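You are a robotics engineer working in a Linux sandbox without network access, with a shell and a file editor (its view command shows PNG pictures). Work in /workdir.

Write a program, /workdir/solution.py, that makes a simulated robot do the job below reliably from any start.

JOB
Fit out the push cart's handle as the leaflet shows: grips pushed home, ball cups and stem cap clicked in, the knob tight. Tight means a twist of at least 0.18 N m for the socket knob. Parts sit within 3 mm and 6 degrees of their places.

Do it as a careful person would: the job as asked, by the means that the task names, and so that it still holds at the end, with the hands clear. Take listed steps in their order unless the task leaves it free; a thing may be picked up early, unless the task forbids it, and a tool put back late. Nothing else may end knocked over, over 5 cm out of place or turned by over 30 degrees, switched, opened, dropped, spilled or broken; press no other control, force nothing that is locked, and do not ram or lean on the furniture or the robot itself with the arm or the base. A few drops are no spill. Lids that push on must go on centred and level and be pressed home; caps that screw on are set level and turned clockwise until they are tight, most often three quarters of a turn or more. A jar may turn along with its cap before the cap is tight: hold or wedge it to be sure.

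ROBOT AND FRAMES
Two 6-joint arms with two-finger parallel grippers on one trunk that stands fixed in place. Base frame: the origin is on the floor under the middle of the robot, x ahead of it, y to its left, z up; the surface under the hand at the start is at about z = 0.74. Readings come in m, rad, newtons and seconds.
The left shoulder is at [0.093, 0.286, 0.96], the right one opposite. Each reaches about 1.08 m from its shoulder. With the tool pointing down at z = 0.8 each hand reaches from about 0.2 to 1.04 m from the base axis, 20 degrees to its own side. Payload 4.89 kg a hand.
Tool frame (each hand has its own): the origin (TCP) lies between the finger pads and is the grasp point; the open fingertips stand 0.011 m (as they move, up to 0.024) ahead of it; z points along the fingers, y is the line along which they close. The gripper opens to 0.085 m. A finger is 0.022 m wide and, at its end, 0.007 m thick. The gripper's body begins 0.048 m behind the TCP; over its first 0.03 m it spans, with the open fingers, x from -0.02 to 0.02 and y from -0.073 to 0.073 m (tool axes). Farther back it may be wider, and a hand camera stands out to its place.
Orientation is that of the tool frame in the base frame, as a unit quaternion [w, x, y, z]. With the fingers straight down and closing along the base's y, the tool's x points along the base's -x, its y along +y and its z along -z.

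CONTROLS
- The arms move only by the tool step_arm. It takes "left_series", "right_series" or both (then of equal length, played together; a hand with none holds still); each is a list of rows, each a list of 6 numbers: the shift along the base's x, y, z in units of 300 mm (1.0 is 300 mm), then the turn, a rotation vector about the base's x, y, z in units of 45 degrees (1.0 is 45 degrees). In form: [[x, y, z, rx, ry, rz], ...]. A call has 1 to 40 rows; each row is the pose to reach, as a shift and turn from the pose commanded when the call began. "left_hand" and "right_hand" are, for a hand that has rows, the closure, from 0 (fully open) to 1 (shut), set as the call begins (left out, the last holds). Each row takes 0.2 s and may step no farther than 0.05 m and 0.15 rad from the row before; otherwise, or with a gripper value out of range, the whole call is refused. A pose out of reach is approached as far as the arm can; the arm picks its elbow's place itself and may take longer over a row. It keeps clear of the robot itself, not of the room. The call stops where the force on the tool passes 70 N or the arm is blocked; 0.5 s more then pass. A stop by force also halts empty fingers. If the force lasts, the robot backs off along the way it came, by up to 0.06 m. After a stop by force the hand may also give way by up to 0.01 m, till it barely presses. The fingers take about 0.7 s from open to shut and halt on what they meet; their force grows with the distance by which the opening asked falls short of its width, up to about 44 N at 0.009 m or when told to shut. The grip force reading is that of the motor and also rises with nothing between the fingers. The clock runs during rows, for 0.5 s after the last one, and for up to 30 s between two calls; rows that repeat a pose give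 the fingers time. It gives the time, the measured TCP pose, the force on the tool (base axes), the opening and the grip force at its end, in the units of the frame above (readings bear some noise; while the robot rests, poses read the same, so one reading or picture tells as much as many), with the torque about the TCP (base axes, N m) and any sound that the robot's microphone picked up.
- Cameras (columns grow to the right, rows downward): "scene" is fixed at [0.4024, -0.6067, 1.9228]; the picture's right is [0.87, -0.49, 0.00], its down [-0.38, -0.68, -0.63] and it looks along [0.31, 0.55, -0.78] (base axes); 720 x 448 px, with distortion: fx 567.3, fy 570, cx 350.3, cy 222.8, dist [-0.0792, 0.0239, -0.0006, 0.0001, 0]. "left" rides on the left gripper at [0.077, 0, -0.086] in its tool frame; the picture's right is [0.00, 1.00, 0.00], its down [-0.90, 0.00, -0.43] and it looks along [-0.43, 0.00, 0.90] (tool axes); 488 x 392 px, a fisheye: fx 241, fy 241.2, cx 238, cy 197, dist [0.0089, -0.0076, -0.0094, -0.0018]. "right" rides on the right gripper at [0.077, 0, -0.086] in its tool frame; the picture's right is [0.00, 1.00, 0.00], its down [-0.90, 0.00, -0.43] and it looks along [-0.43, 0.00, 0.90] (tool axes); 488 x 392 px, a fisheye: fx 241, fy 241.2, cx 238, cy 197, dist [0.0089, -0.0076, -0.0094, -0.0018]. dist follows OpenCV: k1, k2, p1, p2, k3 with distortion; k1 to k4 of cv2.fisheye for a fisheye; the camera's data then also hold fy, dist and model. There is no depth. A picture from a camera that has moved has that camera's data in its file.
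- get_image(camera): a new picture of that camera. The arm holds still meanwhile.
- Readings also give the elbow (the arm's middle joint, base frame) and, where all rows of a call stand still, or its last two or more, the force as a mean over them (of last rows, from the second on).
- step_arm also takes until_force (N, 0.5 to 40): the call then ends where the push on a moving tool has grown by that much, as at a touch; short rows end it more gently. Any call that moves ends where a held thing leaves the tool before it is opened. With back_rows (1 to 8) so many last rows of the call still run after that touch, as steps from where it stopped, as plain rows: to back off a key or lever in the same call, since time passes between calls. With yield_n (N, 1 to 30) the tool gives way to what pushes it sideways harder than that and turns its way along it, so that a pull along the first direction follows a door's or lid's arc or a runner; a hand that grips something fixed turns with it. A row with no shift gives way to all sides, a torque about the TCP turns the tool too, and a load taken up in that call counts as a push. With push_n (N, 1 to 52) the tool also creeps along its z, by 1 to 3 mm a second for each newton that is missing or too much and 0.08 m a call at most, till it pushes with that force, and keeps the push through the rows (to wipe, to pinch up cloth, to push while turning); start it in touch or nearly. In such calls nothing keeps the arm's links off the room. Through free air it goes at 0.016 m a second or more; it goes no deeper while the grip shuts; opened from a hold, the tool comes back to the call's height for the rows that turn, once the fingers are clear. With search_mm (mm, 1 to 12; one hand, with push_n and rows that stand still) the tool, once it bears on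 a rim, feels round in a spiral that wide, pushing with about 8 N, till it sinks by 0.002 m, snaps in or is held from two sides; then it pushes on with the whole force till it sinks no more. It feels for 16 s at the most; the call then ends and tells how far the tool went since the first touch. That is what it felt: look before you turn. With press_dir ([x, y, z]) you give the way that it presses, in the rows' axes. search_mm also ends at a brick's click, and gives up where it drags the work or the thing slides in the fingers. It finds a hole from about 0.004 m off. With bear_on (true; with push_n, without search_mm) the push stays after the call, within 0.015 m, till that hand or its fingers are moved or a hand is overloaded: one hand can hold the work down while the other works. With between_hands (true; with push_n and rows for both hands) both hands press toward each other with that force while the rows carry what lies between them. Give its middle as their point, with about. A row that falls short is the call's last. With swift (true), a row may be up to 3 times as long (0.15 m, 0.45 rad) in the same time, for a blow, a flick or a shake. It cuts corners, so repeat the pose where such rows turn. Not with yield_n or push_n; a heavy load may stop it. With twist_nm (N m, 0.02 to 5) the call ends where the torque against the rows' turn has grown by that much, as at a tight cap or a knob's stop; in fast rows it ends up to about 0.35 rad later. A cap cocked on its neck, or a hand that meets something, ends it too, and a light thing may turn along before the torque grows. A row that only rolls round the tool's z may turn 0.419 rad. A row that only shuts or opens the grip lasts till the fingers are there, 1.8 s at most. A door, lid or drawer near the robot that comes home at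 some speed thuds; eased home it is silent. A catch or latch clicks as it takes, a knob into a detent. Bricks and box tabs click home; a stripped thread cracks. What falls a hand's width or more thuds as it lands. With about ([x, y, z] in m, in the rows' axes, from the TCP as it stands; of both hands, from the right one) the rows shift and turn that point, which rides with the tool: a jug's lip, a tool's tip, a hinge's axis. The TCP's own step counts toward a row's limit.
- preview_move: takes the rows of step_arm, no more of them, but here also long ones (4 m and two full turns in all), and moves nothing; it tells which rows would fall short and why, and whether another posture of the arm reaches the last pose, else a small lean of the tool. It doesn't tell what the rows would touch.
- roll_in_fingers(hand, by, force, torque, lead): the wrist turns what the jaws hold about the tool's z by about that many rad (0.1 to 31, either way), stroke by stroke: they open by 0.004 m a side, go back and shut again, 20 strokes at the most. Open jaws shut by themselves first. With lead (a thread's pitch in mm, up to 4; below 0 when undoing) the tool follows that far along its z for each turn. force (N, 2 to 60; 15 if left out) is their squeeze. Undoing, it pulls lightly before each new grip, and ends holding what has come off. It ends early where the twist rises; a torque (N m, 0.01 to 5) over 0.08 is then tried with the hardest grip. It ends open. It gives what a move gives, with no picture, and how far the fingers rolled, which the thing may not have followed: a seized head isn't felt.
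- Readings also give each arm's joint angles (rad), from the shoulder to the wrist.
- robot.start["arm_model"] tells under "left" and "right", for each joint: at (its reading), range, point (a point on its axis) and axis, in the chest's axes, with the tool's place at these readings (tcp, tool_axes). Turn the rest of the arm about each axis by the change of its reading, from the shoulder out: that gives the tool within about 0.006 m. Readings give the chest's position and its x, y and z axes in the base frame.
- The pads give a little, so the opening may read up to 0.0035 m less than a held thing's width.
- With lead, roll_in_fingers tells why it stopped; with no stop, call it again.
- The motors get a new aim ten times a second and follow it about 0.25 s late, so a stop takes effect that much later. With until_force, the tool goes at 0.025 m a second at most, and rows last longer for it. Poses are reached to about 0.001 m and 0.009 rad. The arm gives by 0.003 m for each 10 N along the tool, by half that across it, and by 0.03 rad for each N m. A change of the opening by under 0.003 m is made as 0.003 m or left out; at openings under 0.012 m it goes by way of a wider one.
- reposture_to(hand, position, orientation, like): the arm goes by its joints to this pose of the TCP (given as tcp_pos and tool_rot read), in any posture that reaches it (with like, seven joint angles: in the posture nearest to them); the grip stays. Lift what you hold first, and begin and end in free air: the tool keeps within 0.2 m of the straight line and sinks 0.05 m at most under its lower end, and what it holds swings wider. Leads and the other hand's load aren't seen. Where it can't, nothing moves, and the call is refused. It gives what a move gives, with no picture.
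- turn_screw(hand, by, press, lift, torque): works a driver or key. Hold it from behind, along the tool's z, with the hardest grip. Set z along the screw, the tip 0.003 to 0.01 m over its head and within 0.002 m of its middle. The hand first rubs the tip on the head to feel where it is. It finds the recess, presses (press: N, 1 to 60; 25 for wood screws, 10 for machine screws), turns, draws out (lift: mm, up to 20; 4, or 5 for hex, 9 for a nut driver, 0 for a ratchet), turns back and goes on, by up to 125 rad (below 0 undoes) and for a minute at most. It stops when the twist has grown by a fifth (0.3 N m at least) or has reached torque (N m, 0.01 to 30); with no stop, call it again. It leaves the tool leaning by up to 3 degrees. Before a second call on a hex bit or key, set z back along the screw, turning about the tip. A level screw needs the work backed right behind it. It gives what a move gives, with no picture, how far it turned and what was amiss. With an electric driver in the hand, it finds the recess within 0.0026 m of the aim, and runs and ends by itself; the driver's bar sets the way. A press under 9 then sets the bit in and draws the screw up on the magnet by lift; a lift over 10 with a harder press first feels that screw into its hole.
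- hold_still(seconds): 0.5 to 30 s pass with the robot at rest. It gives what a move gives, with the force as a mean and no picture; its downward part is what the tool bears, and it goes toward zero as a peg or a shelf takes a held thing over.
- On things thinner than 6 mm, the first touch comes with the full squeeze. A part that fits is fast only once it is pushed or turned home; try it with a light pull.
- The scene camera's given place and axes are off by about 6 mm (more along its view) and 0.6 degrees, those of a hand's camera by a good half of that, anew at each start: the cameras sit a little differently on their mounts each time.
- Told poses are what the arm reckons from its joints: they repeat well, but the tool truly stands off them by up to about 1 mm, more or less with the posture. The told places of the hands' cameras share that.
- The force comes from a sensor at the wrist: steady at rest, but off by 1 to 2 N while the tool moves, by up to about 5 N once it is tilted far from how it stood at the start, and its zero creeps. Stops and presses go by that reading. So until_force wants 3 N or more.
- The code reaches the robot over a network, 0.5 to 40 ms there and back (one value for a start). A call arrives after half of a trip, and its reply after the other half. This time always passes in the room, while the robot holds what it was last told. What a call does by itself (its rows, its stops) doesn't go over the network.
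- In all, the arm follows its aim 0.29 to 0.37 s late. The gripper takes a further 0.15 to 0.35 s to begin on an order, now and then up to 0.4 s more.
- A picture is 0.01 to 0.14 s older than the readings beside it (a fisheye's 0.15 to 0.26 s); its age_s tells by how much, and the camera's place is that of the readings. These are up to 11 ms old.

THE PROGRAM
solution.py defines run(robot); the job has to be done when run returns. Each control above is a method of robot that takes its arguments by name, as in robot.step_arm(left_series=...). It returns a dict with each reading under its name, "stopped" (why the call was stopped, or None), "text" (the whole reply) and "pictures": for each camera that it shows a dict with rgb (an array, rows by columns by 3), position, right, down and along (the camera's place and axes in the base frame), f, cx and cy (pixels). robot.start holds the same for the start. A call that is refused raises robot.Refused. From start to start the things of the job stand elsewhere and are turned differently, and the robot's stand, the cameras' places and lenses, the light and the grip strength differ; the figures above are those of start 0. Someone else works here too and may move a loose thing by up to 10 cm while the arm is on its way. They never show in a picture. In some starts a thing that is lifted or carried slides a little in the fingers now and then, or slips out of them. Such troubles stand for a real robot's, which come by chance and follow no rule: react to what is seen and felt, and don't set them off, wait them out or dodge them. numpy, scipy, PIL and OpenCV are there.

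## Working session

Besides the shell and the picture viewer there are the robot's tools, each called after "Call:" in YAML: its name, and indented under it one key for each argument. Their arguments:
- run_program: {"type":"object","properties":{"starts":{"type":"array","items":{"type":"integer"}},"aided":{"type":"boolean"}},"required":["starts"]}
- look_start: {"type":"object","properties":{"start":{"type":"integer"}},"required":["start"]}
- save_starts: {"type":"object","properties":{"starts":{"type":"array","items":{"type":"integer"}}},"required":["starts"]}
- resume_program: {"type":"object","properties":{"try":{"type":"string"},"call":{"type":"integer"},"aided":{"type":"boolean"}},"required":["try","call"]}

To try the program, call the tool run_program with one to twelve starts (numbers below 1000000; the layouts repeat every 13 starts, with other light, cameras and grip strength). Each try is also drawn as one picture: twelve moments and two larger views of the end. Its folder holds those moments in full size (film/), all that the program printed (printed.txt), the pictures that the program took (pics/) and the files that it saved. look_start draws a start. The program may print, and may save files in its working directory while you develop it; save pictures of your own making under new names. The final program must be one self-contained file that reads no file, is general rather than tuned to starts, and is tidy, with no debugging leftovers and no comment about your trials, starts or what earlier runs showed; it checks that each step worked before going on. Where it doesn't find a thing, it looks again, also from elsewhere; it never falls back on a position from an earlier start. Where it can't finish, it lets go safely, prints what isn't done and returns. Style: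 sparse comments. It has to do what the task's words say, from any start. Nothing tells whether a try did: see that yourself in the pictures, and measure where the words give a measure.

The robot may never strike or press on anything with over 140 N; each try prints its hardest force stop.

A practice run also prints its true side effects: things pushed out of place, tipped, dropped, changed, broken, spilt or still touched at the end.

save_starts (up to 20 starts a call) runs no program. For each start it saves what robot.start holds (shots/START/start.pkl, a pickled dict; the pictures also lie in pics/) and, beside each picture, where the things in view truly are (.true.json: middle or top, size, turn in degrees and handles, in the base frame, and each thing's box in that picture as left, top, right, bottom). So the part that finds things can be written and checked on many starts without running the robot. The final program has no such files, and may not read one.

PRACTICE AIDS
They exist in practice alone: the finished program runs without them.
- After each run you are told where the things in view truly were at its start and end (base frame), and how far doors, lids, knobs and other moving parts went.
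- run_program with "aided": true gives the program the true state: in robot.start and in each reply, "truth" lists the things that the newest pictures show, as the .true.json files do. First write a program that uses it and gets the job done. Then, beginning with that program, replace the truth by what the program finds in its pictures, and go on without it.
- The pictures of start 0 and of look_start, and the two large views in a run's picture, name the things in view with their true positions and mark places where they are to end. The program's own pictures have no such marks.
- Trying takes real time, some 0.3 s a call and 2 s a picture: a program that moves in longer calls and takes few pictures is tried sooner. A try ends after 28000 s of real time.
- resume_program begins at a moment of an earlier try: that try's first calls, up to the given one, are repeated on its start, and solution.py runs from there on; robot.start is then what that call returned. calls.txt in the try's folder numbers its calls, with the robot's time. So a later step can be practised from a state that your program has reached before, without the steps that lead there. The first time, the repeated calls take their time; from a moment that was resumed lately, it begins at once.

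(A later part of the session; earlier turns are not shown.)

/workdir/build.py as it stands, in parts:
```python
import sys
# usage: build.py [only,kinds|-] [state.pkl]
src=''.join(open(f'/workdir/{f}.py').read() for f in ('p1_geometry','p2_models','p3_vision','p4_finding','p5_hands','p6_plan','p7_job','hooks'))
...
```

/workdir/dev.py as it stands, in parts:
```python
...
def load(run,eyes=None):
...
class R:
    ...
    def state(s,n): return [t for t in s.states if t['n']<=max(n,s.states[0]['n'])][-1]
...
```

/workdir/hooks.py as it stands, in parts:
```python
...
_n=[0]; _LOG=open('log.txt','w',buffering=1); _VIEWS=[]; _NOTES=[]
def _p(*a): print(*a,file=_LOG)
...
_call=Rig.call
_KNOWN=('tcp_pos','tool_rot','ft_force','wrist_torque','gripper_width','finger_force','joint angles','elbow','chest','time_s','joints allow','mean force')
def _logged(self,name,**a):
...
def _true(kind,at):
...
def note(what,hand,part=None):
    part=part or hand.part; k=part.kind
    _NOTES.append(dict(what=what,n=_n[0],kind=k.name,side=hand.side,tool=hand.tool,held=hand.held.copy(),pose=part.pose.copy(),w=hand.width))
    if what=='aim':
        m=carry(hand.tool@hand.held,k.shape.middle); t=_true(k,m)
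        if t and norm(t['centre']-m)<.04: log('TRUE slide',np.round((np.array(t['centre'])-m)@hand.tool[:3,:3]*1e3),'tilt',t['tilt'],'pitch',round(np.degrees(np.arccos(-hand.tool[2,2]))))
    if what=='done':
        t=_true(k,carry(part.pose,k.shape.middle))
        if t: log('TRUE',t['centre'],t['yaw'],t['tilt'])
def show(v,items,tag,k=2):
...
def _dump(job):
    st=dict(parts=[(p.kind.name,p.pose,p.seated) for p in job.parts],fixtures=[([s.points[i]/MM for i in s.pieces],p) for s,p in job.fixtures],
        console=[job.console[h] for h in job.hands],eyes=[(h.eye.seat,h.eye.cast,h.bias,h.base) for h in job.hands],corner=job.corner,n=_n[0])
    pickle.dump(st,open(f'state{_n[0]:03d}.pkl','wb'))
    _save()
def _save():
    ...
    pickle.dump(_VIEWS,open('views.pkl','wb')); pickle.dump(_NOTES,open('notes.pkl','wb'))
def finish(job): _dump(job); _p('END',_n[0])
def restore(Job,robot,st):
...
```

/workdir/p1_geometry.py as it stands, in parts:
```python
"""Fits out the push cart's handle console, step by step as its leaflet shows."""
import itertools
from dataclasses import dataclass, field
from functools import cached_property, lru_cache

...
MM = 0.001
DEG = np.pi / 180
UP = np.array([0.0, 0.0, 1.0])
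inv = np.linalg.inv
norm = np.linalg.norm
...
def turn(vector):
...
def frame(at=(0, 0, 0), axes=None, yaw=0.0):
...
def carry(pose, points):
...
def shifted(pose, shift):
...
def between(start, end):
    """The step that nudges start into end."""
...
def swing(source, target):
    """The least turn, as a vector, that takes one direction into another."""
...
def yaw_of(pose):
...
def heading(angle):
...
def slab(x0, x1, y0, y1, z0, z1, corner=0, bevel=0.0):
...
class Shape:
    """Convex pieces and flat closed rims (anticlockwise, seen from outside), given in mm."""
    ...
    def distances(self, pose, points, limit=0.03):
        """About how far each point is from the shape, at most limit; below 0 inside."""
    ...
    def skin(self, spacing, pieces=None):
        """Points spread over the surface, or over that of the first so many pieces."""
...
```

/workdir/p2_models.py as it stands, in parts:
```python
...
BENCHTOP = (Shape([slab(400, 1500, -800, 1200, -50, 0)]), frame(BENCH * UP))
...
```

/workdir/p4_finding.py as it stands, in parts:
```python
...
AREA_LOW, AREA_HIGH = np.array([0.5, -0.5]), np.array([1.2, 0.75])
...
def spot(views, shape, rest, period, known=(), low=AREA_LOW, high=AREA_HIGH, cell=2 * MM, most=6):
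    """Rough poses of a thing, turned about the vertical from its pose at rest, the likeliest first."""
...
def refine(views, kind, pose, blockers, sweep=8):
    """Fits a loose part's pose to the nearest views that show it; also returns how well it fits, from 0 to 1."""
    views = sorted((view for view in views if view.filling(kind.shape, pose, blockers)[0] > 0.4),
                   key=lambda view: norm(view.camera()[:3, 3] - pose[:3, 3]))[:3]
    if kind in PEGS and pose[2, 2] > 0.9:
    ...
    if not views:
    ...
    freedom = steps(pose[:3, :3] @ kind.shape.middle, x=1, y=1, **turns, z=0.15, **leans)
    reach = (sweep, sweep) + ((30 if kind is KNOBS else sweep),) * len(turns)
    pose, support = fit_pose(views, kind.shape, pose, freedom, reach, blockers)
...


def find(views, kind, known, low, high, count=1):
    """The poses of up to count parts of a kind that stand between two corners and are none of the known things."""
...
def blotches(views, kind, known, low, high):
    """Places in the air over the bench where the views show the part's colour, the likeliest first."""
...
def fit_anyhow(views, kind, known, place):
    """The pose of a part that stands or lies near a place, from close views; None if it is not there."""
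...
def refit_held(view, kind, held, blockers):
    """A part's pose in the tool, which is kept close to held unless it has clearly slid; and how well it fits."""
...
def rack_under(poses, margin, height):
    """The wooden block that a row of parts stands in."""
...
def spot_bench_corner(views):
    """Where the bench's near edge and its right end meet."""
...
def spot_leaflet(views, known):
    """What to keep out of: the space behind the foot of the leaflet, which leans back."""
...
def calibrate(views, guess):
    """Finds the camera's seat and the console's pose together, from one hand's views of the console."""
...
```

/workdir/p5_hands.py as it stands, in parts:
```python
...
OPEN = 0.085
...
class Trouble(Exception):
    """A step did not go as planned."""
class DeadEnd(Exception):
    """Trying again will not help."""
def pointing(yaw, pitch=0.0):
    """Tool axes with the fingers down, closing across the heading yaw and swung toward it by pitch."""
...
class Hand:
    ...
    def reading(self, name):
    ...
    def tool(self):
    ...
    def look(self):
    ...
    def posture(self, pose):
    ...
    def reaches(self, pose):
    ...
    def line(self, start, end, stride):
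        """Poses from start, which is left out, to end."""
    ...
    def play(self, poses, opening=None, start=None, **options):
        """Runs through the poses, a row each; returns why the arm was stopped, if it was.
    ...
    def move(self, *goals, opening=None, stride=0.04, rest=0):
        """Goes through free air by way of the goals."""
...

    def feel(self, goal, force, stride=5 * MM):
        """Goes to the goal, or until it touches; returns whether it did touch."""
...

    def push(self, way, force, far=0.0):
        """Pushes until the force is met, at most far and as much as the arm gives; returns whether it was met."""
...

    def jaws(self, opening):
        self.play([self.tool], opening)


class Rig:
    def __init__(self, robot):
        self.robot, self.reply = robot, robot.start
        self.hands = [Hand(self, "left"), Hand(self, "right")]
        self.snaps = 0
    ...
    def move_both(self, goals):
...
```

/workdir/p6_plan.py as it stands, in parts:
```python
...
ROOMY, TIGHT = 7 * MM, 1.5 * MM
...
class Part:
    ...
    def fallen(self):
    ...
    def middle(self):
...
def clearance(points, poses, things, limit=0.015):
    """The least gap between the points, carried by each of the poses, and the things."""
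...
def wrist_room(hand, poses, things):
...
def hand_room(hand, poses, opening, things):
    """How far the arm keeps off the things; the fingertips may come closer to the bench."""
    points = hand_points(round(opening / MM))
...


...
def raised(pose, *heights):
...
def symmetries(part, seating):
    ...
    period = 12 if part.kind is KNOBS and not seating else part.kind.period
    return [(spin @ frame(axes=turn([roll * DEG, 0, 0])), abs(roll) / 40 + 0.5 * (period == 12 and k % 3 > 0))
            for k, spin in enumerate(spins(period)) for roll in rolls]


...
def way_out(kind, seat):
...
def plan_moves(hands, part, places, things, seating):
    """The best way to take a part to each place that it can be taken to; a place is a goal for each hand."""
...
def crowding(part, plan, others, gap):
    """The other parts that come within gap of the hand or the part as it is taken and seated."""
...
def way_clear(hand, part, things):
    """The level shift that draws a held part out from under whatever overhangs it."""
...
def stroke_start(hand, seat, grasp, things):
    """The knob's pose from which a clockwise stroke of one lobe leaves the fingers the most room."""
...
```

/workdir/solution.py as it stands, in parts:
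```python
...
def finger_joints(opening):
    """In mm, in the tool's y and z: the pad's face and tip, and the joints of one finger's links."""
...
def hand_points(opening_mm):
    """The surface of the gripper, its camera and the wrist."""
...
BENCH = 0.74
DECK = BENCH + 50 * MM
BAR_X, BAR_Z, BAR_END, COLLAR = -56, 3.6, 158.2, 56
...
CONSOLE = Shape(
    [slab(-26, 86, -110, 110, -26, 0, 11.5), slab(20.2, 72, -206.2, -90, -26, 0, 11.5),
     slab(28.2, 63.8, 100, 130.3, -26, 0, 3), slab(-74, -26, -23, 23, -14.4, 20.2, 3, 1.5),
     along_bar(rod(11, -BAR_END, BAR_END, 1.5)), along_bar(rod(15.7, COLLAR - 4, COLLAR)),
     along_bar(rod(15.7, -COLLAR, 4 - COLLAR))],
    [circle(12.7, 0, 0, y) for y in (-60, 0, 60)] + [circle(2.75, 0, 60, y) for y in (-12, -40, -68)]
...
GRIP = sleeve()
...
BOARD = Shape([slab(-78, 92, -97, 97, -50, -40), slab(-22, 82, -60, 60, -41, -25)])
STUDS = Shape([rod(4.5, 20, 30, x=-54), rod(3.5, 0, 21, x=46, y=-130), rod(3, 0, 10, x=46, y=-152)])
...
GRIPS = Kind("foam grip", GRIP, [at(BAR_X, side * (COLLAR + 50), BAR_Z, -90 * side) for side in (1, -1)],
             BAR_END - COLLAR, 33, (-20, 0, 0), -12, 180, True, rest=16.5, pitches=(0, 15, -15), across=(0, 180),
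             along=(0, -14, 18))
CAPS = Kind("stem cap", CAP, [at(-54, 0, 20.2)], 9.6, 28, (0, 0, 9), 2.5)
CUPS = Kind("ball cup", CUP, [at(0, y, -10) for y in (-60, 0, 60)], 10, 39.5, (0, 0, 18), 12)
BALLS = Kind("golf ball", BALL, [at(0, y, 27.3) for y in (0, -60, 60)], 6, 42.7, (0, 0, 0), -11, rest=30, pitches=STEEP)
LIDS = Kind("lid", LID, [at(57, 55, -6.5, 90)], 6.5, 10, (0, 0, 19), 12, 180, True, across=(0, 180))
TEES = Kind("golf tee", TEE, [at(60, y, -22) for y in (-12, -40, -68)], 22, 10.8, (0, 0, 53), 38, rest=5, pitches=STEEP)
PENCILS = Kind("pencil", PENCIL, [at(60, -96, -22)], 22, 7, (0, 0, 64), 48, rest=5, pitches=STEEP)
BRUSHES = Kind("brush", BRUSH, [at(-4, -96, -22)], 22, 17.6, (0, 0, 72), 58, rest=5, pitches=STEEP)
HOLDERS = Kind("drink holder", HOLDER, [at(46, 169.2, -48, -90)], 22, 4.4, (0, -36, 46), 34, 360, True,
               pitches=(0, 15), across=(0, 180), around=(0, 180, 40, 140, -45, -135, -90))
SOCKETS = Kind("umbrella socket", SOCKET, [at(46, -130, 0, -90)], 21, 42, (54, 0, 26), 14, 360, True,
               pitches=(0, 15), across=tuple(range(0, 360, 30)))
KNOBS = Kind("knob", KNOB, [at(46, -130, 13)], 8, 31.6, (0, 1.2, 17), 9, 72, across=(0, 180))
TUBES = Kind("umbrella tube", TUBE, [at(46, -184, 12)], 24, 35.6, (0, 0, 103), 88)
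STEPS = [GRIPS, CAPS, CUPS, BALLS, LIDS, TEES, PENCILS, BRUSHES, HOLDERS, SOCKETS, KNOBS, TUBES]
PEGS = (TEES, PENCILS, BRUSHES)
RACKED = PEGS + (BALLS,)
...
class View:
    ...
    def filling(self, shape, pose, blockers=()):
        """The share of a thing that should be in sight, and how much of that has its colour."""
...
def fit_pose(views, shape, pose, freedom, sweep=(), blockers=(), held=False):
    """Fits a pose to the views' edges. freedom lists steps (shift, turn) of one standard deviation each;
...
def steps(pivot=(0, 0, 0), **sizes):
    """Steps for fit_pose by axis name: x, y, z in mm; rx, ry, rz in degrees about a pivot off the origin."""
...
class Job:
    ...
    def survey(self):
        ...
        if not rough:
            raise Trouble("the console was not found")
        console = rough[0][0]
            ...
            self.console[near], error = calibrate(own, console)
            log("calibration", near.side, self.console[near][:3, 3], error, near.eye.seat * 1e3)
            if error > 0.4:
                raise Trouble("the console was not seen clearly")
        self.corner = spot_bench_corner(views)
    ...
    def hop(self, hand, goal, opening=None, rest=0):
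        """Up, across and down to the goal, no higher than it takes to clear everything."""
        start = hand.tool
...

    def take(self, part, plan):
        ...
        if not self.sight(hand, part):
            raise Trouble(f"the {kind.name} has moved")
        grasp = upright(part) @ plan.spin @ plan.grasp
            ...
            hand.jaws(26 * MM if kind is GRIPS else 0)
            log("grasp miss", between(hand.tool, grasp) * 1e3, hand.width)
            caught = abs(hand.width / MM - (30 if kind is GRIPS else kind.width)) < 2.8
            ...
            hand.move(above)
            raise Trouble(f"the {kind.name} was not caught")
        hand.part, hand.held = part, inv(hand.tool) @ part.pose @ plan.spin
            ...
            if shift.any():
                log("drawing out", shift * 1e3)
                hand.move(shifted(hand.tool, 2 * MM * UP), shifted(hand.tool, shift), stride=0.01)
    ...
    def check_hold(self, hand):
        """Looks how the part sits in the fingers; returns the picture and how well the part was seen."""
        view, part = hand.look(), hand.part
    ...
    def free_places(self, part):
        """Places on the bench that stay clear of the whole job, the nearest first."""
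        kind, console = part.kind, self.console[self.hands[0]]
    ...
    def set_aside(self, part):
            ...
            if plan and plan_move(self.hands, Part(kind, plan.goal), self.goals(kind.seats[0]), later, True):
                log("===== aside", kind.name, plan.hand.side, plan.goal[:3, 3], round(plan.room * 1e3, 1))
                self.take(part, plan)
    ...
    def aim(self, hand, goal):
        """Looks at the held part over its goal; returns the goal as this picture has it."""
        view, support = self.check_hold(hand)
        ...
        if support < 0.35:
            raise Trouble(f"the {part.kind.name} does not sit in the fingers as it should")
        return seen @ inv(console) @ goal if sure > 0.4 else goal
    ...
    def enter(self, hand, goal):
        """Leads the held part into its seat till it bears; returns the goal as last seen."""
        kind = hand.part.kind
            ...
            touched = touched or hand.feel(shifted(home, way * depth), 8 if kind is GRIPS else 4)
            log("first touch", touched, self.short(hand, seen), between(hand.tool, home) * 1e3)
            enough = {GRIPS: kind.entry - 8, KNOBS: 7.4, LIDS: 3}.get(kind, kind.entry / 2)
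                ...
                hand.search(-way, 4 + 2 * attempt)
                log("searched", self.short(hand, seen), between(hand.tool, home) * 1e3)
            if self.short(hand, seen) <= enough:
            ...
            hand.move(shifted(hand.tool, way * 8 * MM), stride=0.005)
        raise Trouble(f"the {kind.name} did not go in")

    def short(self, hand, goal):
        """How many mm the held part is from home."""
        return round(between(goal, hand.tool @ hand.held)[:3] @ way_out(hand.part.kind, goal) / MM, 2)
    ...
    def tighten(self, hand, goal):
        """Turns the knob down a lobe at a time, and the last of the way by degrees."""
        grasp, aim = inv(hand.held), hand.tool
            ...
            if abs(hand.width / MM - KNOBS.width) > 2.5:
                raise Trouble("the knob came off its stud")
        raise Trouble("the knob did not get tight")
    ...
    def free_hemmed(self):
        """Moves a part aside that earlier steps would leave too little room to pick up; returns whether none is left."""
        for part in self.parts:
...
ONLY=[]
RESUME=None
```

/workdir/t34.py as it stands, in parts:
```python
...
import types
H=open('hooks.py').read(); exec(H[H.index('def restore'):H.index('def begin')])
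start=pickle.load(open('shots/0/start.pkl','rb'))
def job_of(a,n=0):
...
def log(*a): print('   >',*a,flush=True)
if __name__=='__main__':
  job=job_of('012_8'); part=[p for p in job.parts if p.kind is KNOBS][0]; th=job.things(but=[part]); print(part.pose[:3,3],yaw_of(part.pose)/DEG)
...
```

```bash
cd /workdir && sed -i 's/0.5 \* (period == 12 and k % 3 > 0)/0.5 * (period == 12 and k % 6 > 0)/' p6_plan.py && sed -i 's/((30 if kind is KNOBS else sweep),)/((36 if kind is KNOBS else sweep),)/' p4_finding.py && cat > p7_job.py <<'E'


# ---------------------------------------------------------------- the job

FAR_CORNER = np.array([1.12, 0.6])
SEARCH_ORDER = [BALLS, LIDS, SOCKETS, CAPS, CUPS, BRUSHES, TEES, PENCILS, HOLDERS, GRIPS, TUBES, KNOBS]
GRIP_LANES = Shape([slab(BAR_X - 35, BAR_X + 35, -BAR_END - 125, BAR_END + 125, -50, 60)])
TIGHT_TWIST = 0.3


def vantage(x, y, z, yaw=0, pitch=0):
    return frame([x, y, z], pointing(yaw * DEG, pitch * DEG))


def upright(part):
    """A part's pose; for a tee in its rack, without the lean that the jaws will take out of it."""
    if part.kind is not TEES or part.fallen:
        return part.pose
    hold = np.array(part.kind.hold) * MM
    axes = turn(swing(part.pose[:3, 2], UP)) @ part.pose[:3, :3]
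    return frame(carry(part.pose, hold) - axes @ hold, axes)


def in_place(kind, pose, goal):
    axis = 0 if kind is GRIPS else 2
    lean = 0 if kind is BALLS else np.arccos(min(abs(pose[:3, axis] @ goal[:3, axis]), 1))
    return norm(carry(pose, kind.shape.middle) - carry(goal, kind.shape.middle)) < 3 * MM and lean < 6 * DEG


class Job:
    def __init__(self, robot):
        self.rig = Rig(robot)
        self.hands = self.rig.hands
        self.parts, self.fixtures, self.console = [], [], {}
        self.corner = AREA_LOW

    def things(self, hand=None, but=(), loose=True):
        console = self.console.get(hand or self.hands[0])
        return [(shape, console) for shape in (CONSOLE, BOARD, STUDS) if console is not None] + self.fixtures + [
            (part.kind.shape, part.pose) for part in self.parts
            if part not in but and not part.lost and (loose or part.seated)]

    def filled(self, kinds):
        return [(kind.shape, self.console[self.hands[0]] @ seat) for kind in kinds for seat in kind.seats]

    def plan_seating(self, part, seat, things):
        goals = {hand: self.console[hand] @ seat for hand in self.hands}
        return next(plan_moves(self.hands, part, [goals], things, True), None)

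    # ------------------------------------------------------------ looking

    def first_look(self):
        views = []
        for x, apart in ((0.8, 0.28), (0.7, 0.2), (0.88, 0.38)):
            self.rig.move_both([vantage(x, 0.12 + hand.sign * apart, 0.97) for hand in self.hands])
            views += [hand.look() for hand in self.hands]
            rough = spot(views, CONSOLE, frame(DECK * UP, yaw=-45 * DEG), 90 * DEG, cell=4 * MM, most=1)
            if rough:
                return views, rough[0][0]
        raise DeadEnd("the console was not found")

    def survey(self):
        """Measures the console with each hand's camera, and finds the parts."""
        left, right = self.hands
        views, console = self.first_look()
        close = {left: [vantage(0.03, 0.04, 0.11), vantage(0.03, 0.03, 0.1, -80), vantage(0.07, 0.03, 0.1, -10, 28),
                        vantage(-0.01, 0.11, 0.1, 70)],
                 right: [vantage(0.025, -0.075, 0.11, 10), vantage(0.01, -0.065, 0.11, 90),
                         vantage(0.07, -0.07, 0.11, 25, 28), vantage(-0.01, -0.15, 0.11, -50)]}
        wide = {left: [vantage(0.92, 0.42, 0.92, 0, 20), vantage(0.72, 0.38, 0.93)],
                right: [vantage(0.92, -0.24, 0.93, 0, 25), vantage(0.72, -0.25, 0.95, -20)]}
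        for near, far in ((left, right), (right, left)):
            own = []
            for pose, other in itertools.zip_longest(close[near], wide[far]):
                goals = {near: console @ pose, far: far.tool if other is None else other}
                self.rig.move_both([goals[left], goals[right]])
                own.append(near.look())
                views += own[-1:] + ([] if other is None else [far.look()])
            self.console[near], error = calibrate(own, console)
            log("calibration", near.side, self.console[near][:3, 3], error, near.eye.seat * 1e3)
            if error > 0.4:
                raise Trouble("the console was not seen clearly")
        self.corner = spot_bench_corner(views)
        for kind in SEARCH_ORDER:
            poses = find(views, kind, self.things(), self.corner, FAR_CORNER, len(kind.seats))
            self.parts += [Part(kind, pose) for pose in poses]
            self.parts += [Part(kind, console, lost=True) for _ in kind.seats[len(poses):]]
        self.fixtures += spot_leaflet(views, self.things())
        for kinds, margin, height in (([BALLS], 24, 12), (PEGS, 21, 20)):
            row = [part.pose for part in self.parts if part.kind in kinds and not part.lost]
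            self.fixtures += [rack_under(row, margin, height)] if len(row) > 1 else []
        log("missing", [part.kind.name for part in self.parts if part.lost])
        return True

    def inspect(self, part, place):
        """Looks closely at a place from three sides; returns the part's pose if it is there."""
        hand = self.hands[int(place[1] < self.console[self.hands[0]][1, 3])]
        known, views = self.things(hand, [part]), []
        bearing = hand.posture(vantage(*place)).bearing
        for yaw in (bearing + hand.sign * angle * DEG for angle in (115, 0, -115)):
            poses = [frame(place - out * heading(yaw) + high * UP, pointing(yaw, pitch * DEG))
                     for high in np.arange(0.065, 0.2, 0.02) for out, pitch in ((0.025, 0), (0.1, 20))]
            pose = next((pose for pose in poses if hand.reaches(pose)
                         and hand_room(hand, [pose], OPEN, known + [(part.kind.shape, frame(place))]) > 0.012), None)
            if pose is not None:
                self.travel(hand, pose, OPEN)
                views.append(hand.look())
        pose = fit_anyhow(views, part.kind, known, place) if len(views) > 1 else None
        [show(view, [] if pose is None else [(part.kind.shape, pose)], f"inspect{k}") for k, view in enumerate(views)]
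        return pose

    def search(self, part, views=()):
        """Finds a part again, near where it was or else anywhere on the bench; returns whether it did."""
        kind, near, views, tried = part.kind, part.middle[:2], list(views), []
        part.lost = part.strayed = True
        hand = self.hands[int(near[1] < self.console[self.hands[0]][1, 3])]
        x, y = np.clip(near, [0.68, -0.3], [0.86, 0.5])
        rounds = [([(hand, vantage(x, y, 0.95, yaw * hand.sign)) for yaw in (70, -10, -90)], 0.18),
                  ([(self.hands[y < 0.09], vantage(x, y, 0.96, 0, pitch)) for y in (0.45, 0.22, -0.02, -0.26)
                    for x, pitch in ((0.7, 0), (0.9, 20))], 1.0)]
        for places, reach in rounds:
            for looker, pose in places:
                self.travel(looker, pose, OPEN)
                views.append(looker.look())
            low, high = np.maximum(near - reach, self.corner), np.minimum(near + reach, FAR_CORNER)
            leads = [carry(pose, kind.shape.middle) for pose in find(views, kind, self.things(), low, high)]
            for lead in leads + blotches(views, kind, self.things(), low, high)[:3]:
                if all(norm(lead - other) > 0.025 for other in tried):
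                    tried.append(lead)
                    pose = self.inspect(part, lead)
                    if pose is not None:
                        part.pose, part.lost = pose, False
                        note("refound", hand, part)
                        return True
        return False

    def sight(self, hand, part):
        """Looks at a loose part from where the hand is; returns whether it is about where it was."""
        view, before = hand.look(), part.middle
        pose, quality = refine([view], part.kind, part.pose, self.things(hand, [part]), 5)
        log("sighted", part.kind.name, between(part.pose, pose) * 1e3, round(quality, 2))
        show(view, [(part.kind.shape, pose)], "take")
        if quality > (0.35 if part.kind in RACKED + (HOLDERS, KNOBS) else 0.45):
            part.pose = pose
            return norm(part.middle - before) < 5 * MM
        hover, opening, labelled = hand.tool, hand.width, part.pose
        if not self.search(part, [view]) or norm(part.middle - before) > 5 * MM or part.kind not in RACKED or part.fallen:
            return False
        part.pose = frame(part.pose[:3, 3], turn(swing(labelled[:3, 2], part.pose[:3, 2])) @ labelled[:3, :3])
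        self.travel(hand, hover, opening)
        return True

    # ------------------------------------------------------------ carrying

    def travel(self, hand, goal, opening=None, rest=2):
        for other in self.hands:
            if other is not hand and norm(between(other.tool, other.home)[:3]) > 0.02:
                self.hop(other, other.home)
        self.hop(hand, goal, opening, rest)

    def hop(self, hand, goal, opening=None, rest=0):
        """Up, across and down to the goal, no higher than it takes to clear everything."""
        start = hand.tool
        points = hand_points(round(max(hand.width, opening or 0) / MM))[::2]
        if hand.part:
            points = np.vstack([points, carry(hand.held, hand.part.kind.shape.skin(4 * MM))])
        things = self.things(hand, [hand.part])
        for height in np.arange(np.clip(min(start[2, 3], goal[2, 3]), 0.8, 1.0), 1.05, 0.015):
            up, over = (shifted(pose, max(height - pose[2, 3], 0) * UP) for pose in (start, goal))
            poses = [up] + hand.line(up, over, 0.02)
            room = min(clearance(points, poses, things + [BENCHTOP], 0.022), wrist_room(hand, poses, things))
            if room > (0.02 if hand.part else 0.012):
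                break
        hand.move(up, over, goal, opening=opening, stride=0.03 if hand.part else 0.045, rest=rest)

    def take(self, part, plan):
        hand, kind = plan.hand, part.kind
        grasp = upright(part) @ plan.spin @ plan.grasp
        top = carry(part.pose, kind.shape.points)[:, 2].max()
        self.travel(hand, shifted(grasp, max(top + 0.036 - grasp[2, 3], 0.03) * UP), plan.opening)
        if not self.sight(hand, part):
            raise Trouble(f"the {kind.name} has moved")
        grasp = upright(part) @ plan.spin @ plan.grasp
        above = shifted(grasp, (hand.tool[2, 3] - grasp[2, 3] - 0.006) * UP)
        hand.move(above)
        if plan.room < 3 * MM or part.fallen:
            hand.settle(above)
        slim = part.fallen and kind in (TEES, PENCILS)
        hand.feel(shifted(grasp, -4 * MM * slim * UP), 4 if slim else 6, 5 * MM if slim else 0.01)
        caught = hand.tool[2, 3] - grasp[2, 3] < 2 * MM
        if caught:
            hand.jaws(26 * MM if kind is GRIPS else 0)
            log("grasp miss", between(hand.tool, grasp) * 1e3, hand.width)
            caught = hand.grips(kind)
        if not caught:
            part.failures.append(plan.spin @ plan.grasp)
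            hand.jaws(plan.opening)
            hand.move(above)
            raise Trouble(f"the {kind.name} was not caught")
        part.pose = part.pose @ plan.spin
        hand.part, hand.held = part, inv(hand.tool) @ part.pose
        hand.held[1, 3] -= (inv(hand.tool) @ grasp)[1, 3]
        note("grasped", hand)
        if kind not in PEGS or part.fallen:
            shift = way_clear(hand, part, self.things(hand, [part]))
            if shift.any():
                log("drawing out", shift * 1e3)
                hand.move(shifted(hand.tool, 2 * MM * UP), shifted(hand.tool, shift), stride=0.01)
        hand.move(shifted(hand.tool, 0.024 * UP), stride=0.012)

    def check_hold(self, hand):
        """Looks how the part sits in the fingers; returns the picture and how well the part was seen."""
        view, part = hand.look(), hand.part
        held, support = refit_held(view, part.kind, hand.held, self.things(hand, [part]))
        log("held", between(hand.held, held) * 1e3, round(support, 2))
        note("aim", hand)
        hand.held = held
        return view, support

    def let_go(self, hand):
        part = hand.part
        part.pose, hand.part = hand.tool @ hand.held, None
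        hand.jaws((part.kind.width + 6) * MM)
        hand.move(*raised(hand.tool, 15, 45), stride=0.02, rest=2)

    def set_down(self, hand, goal):
        """Puts the held part on the bench or back in its rack."""
        part = hand.part
        self.travel(hand, shifted(goal, 0.035 * UP) @ inv(hand.held))
        view, _ = self.check_hold(hand)
        show(view, [(part.kind.shape, view.tool @ hand.held)], "down")
        hand.move(shifted(goal, 0.025 * UP) @ inv(hand.held))
        hand.feel(shifted(goal, -0.008 * UP) @ inv(hand.held), 4)
        self.let_go(hand)
        part.lost = part.fallen or abs(part.pose[2, 3] - goal[2, 3]) > 4 * MM
        part.pose = frame([*part.pose[:2, 3], goal[2, 3]], goal[:3, :3])

    def free_places(self, part):
        """Places on the bench that stay clear of the whole job, the nearest first."""
        kind, console = part.kind, self.console[self.hands[0]]
        seat = console @ kind.seats[0]
        things = self.things(but=[part]) + self.filled(STEPS)
        if not all(other.seated for other in self.parts if other.kind is GRIPS):
            things.append((GRIP_LANES, console))
        size = norm((kind.shape.points - kind.shape.middle)[:, :3 if kind in PEGS else 2], axis=1).max()
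        low = self.corner + size + 0.012 + 0.05 * (part.fallen or kind is BALLS)
        grid = np.dstack(np.meshgrid(np.arange(low[0], 1.0, 0.015), np.arange(low[1], 0.56 - size, 0.015))).reshape(-1, 2)
        room = np.min([shape.distances(pose, np.c_[grid, np.full(len(grid), BENCH + z)], 0.15)
                       for shape, pose in things for z in (0.008, 0.03, 0.055)], 0) - size
        cost = norm(grid - part.middle[:2], axis=1) + 0.5 * norm(grid - seat[:2, 3], axis=1) \
            + 6 * np.maximum((0.08 if part.fallen else 0.04) - room, 0)
        order = [k for k in np.argsort(cost) if room[k] > 0.012][:90:6]
        return [dict.fromkeys(self.hands, frame([*grid[k], BENCH], seat[:3, :3])) for k in order]

    def set_aside(self, part):
        """Moves a part to a free place from where it can be fitted, and turns it up if it has fallen."""
        kind, things = part.kind, self.things(but=[part])
        later = things + self.filled(STEPS[:STEPS.index(kind)])
        for plan in plan_moves(self.hands, part, self.free_places(part), things, False):
            moved = Part(kind, plan.goal)
            if moved.fallen and kind not in PEGS or self.plan_seating(moved, kind.seats[0], later):
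                log("===== aside", kind.name, plan.hand.side, round(plan.room * 1e3, 1), plan.goal[:3, 3], pitches(part, plan))
                self.take(part, plan)
                self.set_down(plan.hand, plan.goal)
                return True
        return False

    # ------------------------------------------------------------ seating

    def aim(self, hand, goal):
        """Looks at the held part over its goal; returns the goal as this picture has it."""
        view, support = self.check_hold(hand)
        part, console = hand.part, self.console[hand]
        held = (part.kind.shape, view.tool @ hand.held)
        seen, sure = fit_pose([view], CONSOLE, console, steps(x=0.7, y=0.7, z=0.2), (2, 2),
                              self.things(hand, [part])[3:] + [held])
        log("console", between(console, seen) * 1e3, round(sure, 2))
        show(view, [held, (CONSOLE, seen)], "aim")
        if support < 0.35:
            raise Trouble(f"the {part.kind.name} does not sit in the fingers as it should")
        return seen @ inv(console) @ goal if sure > 0.4 else goal

    def short(self, hand, goal):
        """How many mm the held part is from home."""
        return between(goal, hand.tool @ hand.held)[:3] @ way_out(hand.part.kind, goal) / MM

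    def enter(self, hand, goal):
        """Leads the held part into its seat till it bears; returns the goal as last seen."""
        kind = hand.part.kind
        way = way_out(kind, goal)
        enough = {GRIPS: kind.entry - 8, KNOBS: 7.4, LIDS: 3, BALLS: 3}.get(kind, kind.entry / 2)
        for attempt, (ahead, aside) in enumerate(((0, 0), (1.6, 0), (-1.6, 0), (0, 1.2), (0, -1.2))):
            start = shifted(goal, way * (kind.entry + 12) * MM) @ inv(hand.held)
            hand.move(start, stride=0.01, rest=2) if attempt else self.travel(hand, start)
            side = hand.tool[:3, 1]
            seen = shifted(self.aim(hand, goal), (ahead * np.cross(side, way) + aside * side) * MM)
            home = seen @ inv(hand.held)
            mouth = shifted(home, way * (kind.entry + 2.5) * MM)
            hand.move(mouth, stride=0.01, rest=1)
            hand.settle(mouth)
            self.rig.snaps = 0
            depth = {GRIPS: kind.entry - 15}.get(kind, -6) * MM
            touched = kind is TEES and hand.feel(shifted(home, way * (kind.entry - 4) * MM), 3, 1.5 * MM)
            touched = touched or hand.feel(shifted(home, way * depth), 8 if kind is GRIPS else 4)
            log("first touch", touched, round(self.short(hand, seen), 2), between(hand.tool, home) * 1e3)
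            if self.short(hand, seen) > enough and kind is not TEES:
                hand.search(-way, min(4 + 2 * attempt, 8))
                log("searched", round(self.short(hand, seen), 2), between(hand.tool, home) * 1e3)
            if self.short(hand, seen) <= enough:
                return seen
            hand.move(shifted(hand.tool, way * 8 * MM), stride=0.005)
        hand.part.failures.append(inv(hand.held))
        raise Trouble(f"the {kind.name} did not go in")

    def push_home(self, hand, goal):
        """Pushes a grip up to its collar, with a fresh hold as long as a gap shows."""
        part, way, held = hand.part, way_out(GRIPS, goal), hand.held
        for force in (32, 40, 40):
            hand.jaws(0)
            hand.feel(shifted(hand.tool, -way * (self.short(hand, goal) + 16) * MM), force)
            log("pushed", round(self.short(hand, goal), 2))
            self.let_go(hand)
            view = hand.look()
            pose, support = fit_pose([view], GRIP, goal, [np.r_[way * MM, 0, 0, 0]] + steps(x=0.4, z=0.3, rx=0.3, rz=0.3),
                                     (40, 2), self.things(hand, [part]))
            gap = between(goal, pose)[:3] @ way
            log("gap", round(gap * 1e3, 1), round(support, 2))
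            show(view, [(GRIP, pose)], "gap")
            if gap < 2 * MM:
                return
            grasp = shifted(goal, gap * way) @ inv(held)
            hand.move(*raised(grasp, 40, 0), opening=(GRIPS.width + 12) * MM, stride=0.01, rest=2)
            hand.part = part
        self.let_go(hand)
        raise DeadEnd("a foam grip does not go home")

    def click_in(self, hand, goal):
        """Presses a cup or the cap till it snaps: first in the jaws, then with the fingertips on its top."""
        kind = hand.part.kind
        hand.push(-UP, 28, 8 * MM)
        log("pressed", round(self.short(hand, goal), 2), self.rig.snaps)
        self.let_go(hand)
        opening = 26 * MM if kind is CUPS else 0
        top = carry(goal, kind.shape.points)[:, 2].max() + finger_joints(opening)[1] * MM
        pose = frame([*goal[:2, 3], top], turn(swing(hand.tool[:3, 2], -UP)) @ hand.tool[:3, :3])
        for force in (28, 38):
            if not self.rig.snaps:
                hand.move(*raised(pose, 14), opening=opening, stride=0.01, rest=3)
                hand.push(-UP, force, 16 * MM)
                log("fingertips", (hand.tool[2, 3] - top) / MM, self.rig.snaps)
                hand.move(*raised(pose, 35), stride=0.02, rest=2)

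    def tighten(self, hand, goal):
        """Turns the knob down a lobe at a time, and the last of the way by degrees."""
        grasp, aim = inv(hand.held), hand.tool
        start = frame([*goal[:2, 3], (hand.tool @ hand.held)[2, 3]], goal[:3, :3])
        idle = hand.reading("wrist_torque")[2]

        def pose(angle, down=0.0):
            return shifted(start, -(min(0.15 * stroke, 3) + down) * MM * UP) @ frame(yaw=-angle * DEG) @ grasp

        for stroke in range(50):
            angle = 0
            while angle < 70:
                arc = [pose(a, 1.5 * (stroke < 3)) for a in np.arange(72, angle, -6)[::-1]]
                stopped = hand.play(arc + [pose(72)], start=aim, twist_nm=0.25)
                aim, angle = (hand.tool, yaw_of(grasp @ inv(hand.tool) @ start) / DEG) if stopped else (pose(72), 72)
                twists = []
                while stopped and (len(twists) < 3 or twists[-1] > 0.11) and len(twists) < 20:
                    angle += 1.2
                    hand.play([pose(angle)] * 3, start=aim)
                    aim = pose(angle)
                    twists.append(hand.reading("wrist_torque")[2] - idle)
                    log("twist", stroke, round(angle, 1), round(twists[-1], 2))
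                    if sum(twists[-2:]) / 2 > TIGHT_TWIST:
                        self.let_go(hand)
                        return
            hand.jaws((KNOBS.width + 8) * MM)
            idle = (idle + hand.reading("wrist_torque")[2]) / 2
            hand.play([pose(a) for a in np.linspace(angle, 0, 12)[1:]], start=aim)
            aim = pose(0)
            hand.jaws(0)
            if not hand.grips(KNOBS):
                raise Trouble("the knob came off its stud")
        self.let_go(hand)
        raise DeadEnd("the knob does not get tight")

    def seat(self, part, plan):
        hand, kind, goal = plan.hand, part.kind, plan.goal
        if kind is KNOBS:
            goal = stroke_start(hand, goal, plan.grasp, self.things(hand, [part]))
        goal = self.enter(hand, goal)
        fasten = {GRIPS: self.push_home, CAPS: self.click_in, CUPS: self.click_in, KNOBS: self.tighten}.get(kind)
        fasten(hand, goal) if fasten else self.let_go(hand)
        if kind is KNOBS:
            goal = frame(goal[:3, 3], part.pose[:3, :3])
        elif kind is not GRIPS:
            self.confirm(hand, part, goal)
        note("done", hand, part)
        part.pose, part.seated = goal, True

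    def confirm(self, hand, part, goal):
        """Looks whether a part that has been let go sits in its seat; in doubt, from all sides."""
        kind, view, others = part.kind, hand.look(), self.things(hand, [part])
        pose, support = fit_pose([view], kind.shape, goal, steps(x=0.5, y=0.5, z=0.3, rx=1, ry=1), (2, 2), others)
        coloured = view.filling(kind.shape, pose, others)[1]
        log("seated", between(goal, pose) * 1e3, round(coloured, 2), round(support, 2))
        show(view, [(kind.shape, pose)], "done")
        heard = self.rig.snaps or kind not in (CAPS, CUPS)
        if heard and support > (0.4 if kind is TEES else 0.55) and coloured > 0.35 and in_place(kind, pose, goal):
            return
        pose = self.inspect(part, carry(goal, kind.shape.middle))
        if pose is not None and not (pose[2, 2] > 0 and in_place(kind, pose, goal)):
            part.pose, part.strayed = pose, True
            raise Trouble(f"the {kind.name} does not sit in its place")
        if pose is None and support < 0.3:
            part.lost = True
            raise Trouble(f"the {kind.name} is not in its place")

    # ------------------------------------------------------------ the steps

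    def advance(self, kind, seat):
        """Fits a part to the seat and returns True, or else moves one thing that stands in the way of that."""
        loose = sorted((part for part in self.parts if part.kind is kind and not part.seated),
                       key=lambda part: -part.strayed - part.pose[1, 3] * (np.sign(seat[1, 3]) if kind is GRIPS else 1))
        if not loose:
            part = Part(kind, self.console[self.hands[0]] @ seat)
            if not self.search(part):
                raise DeadEnd(f"no {kind.name} was found")
            self.parts.append(part)
            return False
        movable = [part for part in self.parts if not part.seated and (part.kind not in RACKED or part.strayed)]
        for part in loose:
            if part.fallen and kind not in PEGS:
                if self.set_aside(part):
                    return False
                continue
            plan = self.plan_seating(part, seat, self.things(but=[part]))
            if plan and not crowding(part, plan, [other for other in movable if other is not part], 3 * MM):
                log("=====", kind.name, plan.hand.side, round(plan.room * 1e3, 1), round(plan.cost, 2), pitches(part, plan))
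                self.take(part, plan)
                self.seat(part, plan)
                return True
        for part in loose:
            others = [other for other in movable if other is not part]
            plan = self.plan_seating(part, seat, self.things(but=movable + [part]))
            crowd = crowding(part, plan, others, ROOMY) if plan else []
            if any(map(self.set_aside, crowd + [part] * (part in movable))):
                return False
        raise DeadEnd(f"there is no way to get at the {kind.name}")

    def free_hemmed(self):
        """Moves a part aside that earlier steps would leave too little room to pick up; returns whether none is left."""
        for part in self.parts:
            earlier = self.filled(STEPS[:STEPS.index(part.kind)])
            if part.kind not in RACKED and clearance(part.kind.shape.points, [part.pose], earlier, 0.05) < 0.045:
                plan = self.plan_seating(part, part.kind.seats[0], self.things(loose=False) + earlier)
                if (plan is None or plan.room < 4 * MM) and self.set_aside(part):
                    return False
        return True

    def put_away(self, hand):
        """Puts down what a hand still holds after a mishap."""
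        part = hand.part
        if not hand.grips(part.kind):
            part.pose, part.lost, hand.part = hand.tool @ hand.held, True, None
            note("dropped", hand, part)
            return
        hand.move(shifted(hand.tool, 0.02 * UP))
        places = [] if part.kind in RACKED else self.free_places(part)
        plan = next(plan_moves(self.hands, part, places, self.things(but=[part]), False), None)
        self.set_down(hand, plan.goal if plan else part.pose)

    def recover(self):
        for hand in self.hands:
            if hand.part:
                self.put_away(hand)
        for part in [part for part in self.parts if part.lost]:
            if not self.search(part):
                self.parts.remove(part)

    def persist(self, step, *arguments):
        """Repeats a step until it reports that it is done, and clears up after each mishap."""
        reason = "it makes no headway"
        for _ in range(12):
            try:
                self.recover()
                if step(*arguments):
                    return
            except Trouble as trouble:
                log("TROUBLE", trouble)
                reason = trouble
        raise DeadEnd(reason)

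    def withdraw(self):
        """Leaves both hands empty and clear of the work."""
        for hand in self.hands:
            with suppress(Trouble):
                if hand.part:
                    self.put_away(hand)
            with suppress(Trouble):
                if hand.part:
                    hand.feel(shifted(hand.tool, (BENCH - hand.tool[2, 3]) * UP), 4, 0.01)
                    self.let_go(hand)
            with suppress(Trouble):
                self.hop(hand, hand.home)


def run(robot):
    job = Job(robot)
    remaining = [(kind, seat) for kind in STEPS for seat in kind.seats]
    try:
        job.persist(job.survey)
        job.persist(job.free_hemmed)
        while remaining:
            job.persist(job.advance, *remaining[0])
            remaining.pop(0)
    except DeadEnd as reason:
        print(f"Stopped: {reason}. Not fitted: {', '.join(kind.name for kind, _ in remaining)}.")
    else:
        print("The handle is fitted out.")
    finally:
        job.withdraw()
E
python3 - <<'E'
def sub(f,a,b,n=1):
    s=open(f).read(); assert s.count(a)>=1,(f,a); open(f,'w').write(s.replace(a,b,n))
sub('p1_geometry.py','import itertools\n','import itertools\nfrom contextlib import suppress\n')
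sub('p5_hands.py','''    def feel(self''','''    def settle(self, goal):
        """Takes out what is left of the error after a move."""
        for _ in range(2):
            if norm(between(self.tool, goal)[:3]) > 0.5 * MM:
                self.move(goal)

    def feel(self''')
sub('p5_hands.py','''    def jaws(self, opening):
        self.play([self.tool], opening)
''','''    def jaws(self, opening):
        self.play([self.tool], opening)

    def grips(self, kind):
        """Whether the opening is that of a part; foam gives, and a tee may be held by its shaft."""
        least = {GRIPS: 20, TEES: 2.5}.get(kind, kind.width - 2.8)
        return least < self.width / MM < kind.width + 2.8
''')
s=open('hooks.py').read()
a=s.index('def finish(job)')
s=s[:a]+'''def pitches(part,plan): return [round(np.degrees(np.arcsin(T[2,0]))) for T in (part.pose@plan.spin@plan.grasp,plan.goal@plan.grasp)]
def restore(Job,robot,st,job=None):
    job=job or Job(robot); K={k.name:k for k in STEPS}
    job.parts=[Part(K[p[0]],p[1],seated=p[2]) for p in st['parts']]; job.fixtures=[(Shape(a),p) for a,p in st['fixtures']]; job.corner=st['corner']
    for h,c,e in zip(job.hands,st['console'],st['eyes']): job.console[h]=c; h.eye.seat,h.eye.cast,h.bias,h.base=e
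    return job
_persist=Job.persist; _withdraw=Job.withdraw
def _persisted(job,step,*a):
    if step.__name__=='survey' and RESUME is not None:
        st=pickle.loads(RESUME); _n[0]=st['n']; restore(Job,None,st,job); return
    if step.__name__=='free_hemmed':
        _dump(job); _p('STATE',_n[0],'survey')
        if any(p.seated for p in job.parts) or ONLY: return
    if a:
        kind,seat=a; g=job.console[job.hands[0]]@seat
        if ONLY and not any(o in kind.name for o in ONLY): return
        if any(p.kind is kind and p.seated and norm(p.pose[:2,3]-g[:2,3])<.012 for p in job.parts): return
        _dump(job); _p('STATE',_n[0],kind.name)
    try: _persist(job,step,*a)
    except DeadEnd as e:
        log('GAVE UP',e)
        if not DROPS: raise
Job.persist=_persisted
def _withdrawn(job): _withdraw(job); _dump(job); _p('END',_n[0])
Job.withdraw=_withdrawn
_seat=Job.seat; _dropped=set(); _rng=[None]
def _seat_or_drop(job,part,plan):
    hand=plan.hand
    if DROPS and part not in _dropped and _rng[0].random()<DROPS:
        _dropped.add(part); g=_rng[0]
        goal=shifted(plan.goal,way_out(part.kind,plan.goal)*(part.kind.entry+12)*MM)@inv(hand.held)
        u=g.uniform(.05,.95); L=hand.line(hand.tool,goal,.01); T=L[int(u*(len(L)-1))]
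        T=frame([*T[:2,3],max(goal[2,3],hand.tool[2,3])+.015],turn(g.normal(size=3)*DROPTILT*DEG*[1,1,0])@T[:3,:3])
        while hand_room(hand,[T],.05,job.things(but=[part]))<.012 or clearance(part.kind.shape.points,[T@hand.held],job.things(but=[part]))<.012: T=shifted(T,.01*UP)
        job.travel(hand,T); hand.jaws((part.kind.width+14)*MM); hand.jaws(0); log('DROPPED',part.kind.name,T[:3,3])
        raise Trouble('test drop')
    _seat(job,part,plan)
Job.seat=_seat_or_drop
_run=run
def run(robot):
    if 'arm_model' not in robot.start: robot.start['arm_model']={s:{'point':[[.06,y,0]]} for s,y in (('left',.42),('right',-.42))}
    _rng[0]=np.random.default_rng(int(abs(robot.start['left_tcp_pos'][0]*1e4+robot.start['right_tcp_pos'][1]*1e4))+SEED)
    try: _run(robot)
    except Exception:
        _p(traceback.format_exc()); _save(); raise
'''
s=s.replace("held=hand.held.copy()","held=None if hand.held is None else hand.held.copy()")
s=s.replace('''    if what=='done':''','''    if what=='refound':
        t=_true(k,part.middle); log('refound',k.name,part.middle,round(np.degrees(np.arccos(np.clip(part.pose[2,2],-1,1)))),'TRUE',t and (t['centre'],t['tilt']))
    if what=='done' and _VIEWS[-1]['truth']:''')
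s=s.replace("for p in job.parts],fixtures","for p in job.parts if not p.lost],fixtures")
open('hooks.py','w').write(s)
open('build.py','w').write('''import sys,re
# usage: build.py final | build.py [only=a,b] [state=path] [drops=0.5] [tilt=15] [seed=0]
read=lambda f:open(f'/workdir/{f}.py').read()
src=''.join(map(read,('p1_geometry','p2_models','p3_vision','p4_finding','p5_hands','p6_plan','p7_job')))
o=dict(a.split('=') for a in sys.argv[1:] if '=' in a)
if 'final' in sys.argv: src=re.sub(r'(?m)^ *\\[?(log|show|note)\\(.*\\n','',src)
else:
    src+=read('hooks')+f"ONLY={o['only'].split(',') if 'only' in o else []!r}\\nRESUME={open(o['state'],'rb').read() if 'state' in o else None!r}\\n"
    src+=f"DROPS={o.get('drops',0)}\\nDROPTILT={o.get('tilt',12)}\\nSEED={o.get('seed',0)}\\n"
compile(src,'solution.py','exec')
open('/workdir/solution.py','w').write(src)
''')
E
cat > t30.py <<'E'
# offline dry run of the planning logic: parts are teleported
exec(open('dev.py').read())
import types,glob
H=open('hooks.py').read(); exec(H[H.index('def pitches'):H.index('_persist=')])
start=pickle.load(open('shots/0/start.pkl','rb'))
def job_of(a,n=0): return restore(Job,types.SimpleNamespace(start=start),R(a).state(n))
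def log(*a):
    if a[0]!='=====' or a[3]<4: print('   >',*a,flush=True)
def fake(job):
    def take(part,plan): plan.hand.cur=part; job.last=plan
    def set_down(hand,goal): hand.cur.pose=goal
    def seat(part,plan):
        part.pose=plan.goal; part.seated=True
        if part.kind is KNOBS:
            th=job.things(but=[part]); g=stroke_start(plan.hand,plan.goal,plan.grasp,th)
            print('      stroke room',min(round(1e3*hand_room(plan.hand,[g@frame(yaw=-a*DEG)@plan.grasp],.0396,th),1) for a in range(0,73,12)))
    job.take,job.set_down,job.seat=take,set_down,seat
    return job
def dry(job,tag):
    t=time.time(); print('##',tag,len(job.parts))
    try:
        job.persist(job.free_hemmed)
        for kind in STEPS:
            for s in kind.seats: job.persist(job.advance,kind,s)
    except DeadEnd as e: print('   DEAD END',e)
    print('   time',round(time.time()-t),'unseated',[p.kind.name for p in job.parts if not p.seated],flush=True)
if __name__=='__main__':
  for a in sys.argv[1:]: dry(fake(job_of(a)),a)
E
python3 build.py && export OMP_NUM_THREADS=1 && (python3 t30.py 012_4 012_9 012_10 012_12 012_6 012_13 > v/o1.txt 2>&1 & python3 t30.py 012_8 012_11 012_14 012_15 012_18 012_20 008_3 > v/o2.txt 2>&1; wait; cat v/o1.txt v/o2.txt)
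```

```text
## 012_4 19
   > ===== aside foam grip left 8.2 [0.9382 0.5062 0.7567] [0, 0]
      stroke room 1.3
   time 22 unseated []
## 012_9 19
   > ===== aside foam grip left 8.6 [0.9342 0.4912 0.7567] [0, 0]
   > ===== aside umbrella socket right 15.0 [ 0.6565 -0.2511  0.74  ] [0, 0]
      stroke room 1.3
   time 17 unseated []
## 012_10 19
   > ===== aside drink holder left 15.0 [0.8386 0.448  0.7401] [0, 0]
   > ===== aside foam grip right 9.6 [ 0.7092 -0.2888  0.7568] [0, 0]
   > ===== aside umbrella tube right 15.0 [ 0.8547 -0.1734  0.74  ] [0, 0]
      stroke room 1.2
   time 33 unseated []
## 012_12 19
   > ===== aside drink holder left 15.0 [0.8536 0.373  0.74  ] [0, 0]
   > ===== aside foam grip left 6.3 [0.9792 0.1762 0.7567] [-14, -15]
      stroke room 1.6
   time 22 unseated []
## 012_6 19
      stroke room 1.2
   time 7 unseated []
## 012_13 19
      stroke room 1.3
   time 6 unseated []
## 012_8 19
   > ===== aside knob left 1.6 [ 0.6605 -0.0821  0.74  ] [0, 0]
      stroke room 1.2
   time 78 unseated []
## 012_11 19
   > ===== aside umbrella tube right 15.0 [ 0.6599 -0.1434  0.7401] [0, 0]
      stroke room 1.2
   time 7 unseated []
## 012_14 19
   > ===== foam grip left 1.6 3.11 [15, 15]
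   > ===== aside umbrella tube right 15.0 [ 0.6598 -0.1583  0.74  ] [0, 0]
   > ===== ball cup left 3.4 2.53 [0, 0]
      stroke room 1.2
   time 7 unseated []
## 012_15 19
   > ===== aside drink holder left 15.0 [0.9776 0.238  0.7401] [-15, -15]
      stroke room 1.2
   time 10 unseated []
## 012_18 19
      stroke room 1.4
   time 5 unseated []
## 012_20 19
   > ===== aside drink holder left 15.0 [0.6586 0.463  0.74  ] [0, 0]
   > ===== aside umbrella tube right 15.0 [ 0.7797 -0.2483  0.74  ] [0, 0]
      stroke room 1.3
   time 9 unseated []
Traceback (most recent call last):
  File "/workdir/t30.py", line 28, in <module>
    for a in sys.argv[1:]: dry(fake(job_of(a)),a)
                                    ~~~~~~^^^
  File "/workdir/t30.py", line 6, in job_of
    def job_of(a,n=0): return restore(Job,types.SimpleNamespace(start=start),R(a).state(n))
                                                                             ~^^^
  File "<string>", line 57, in __init__
FileNotFoundError: [Errno 2] No such file or directory: '/workdir/runs/008_start3/notes.pkl'
```

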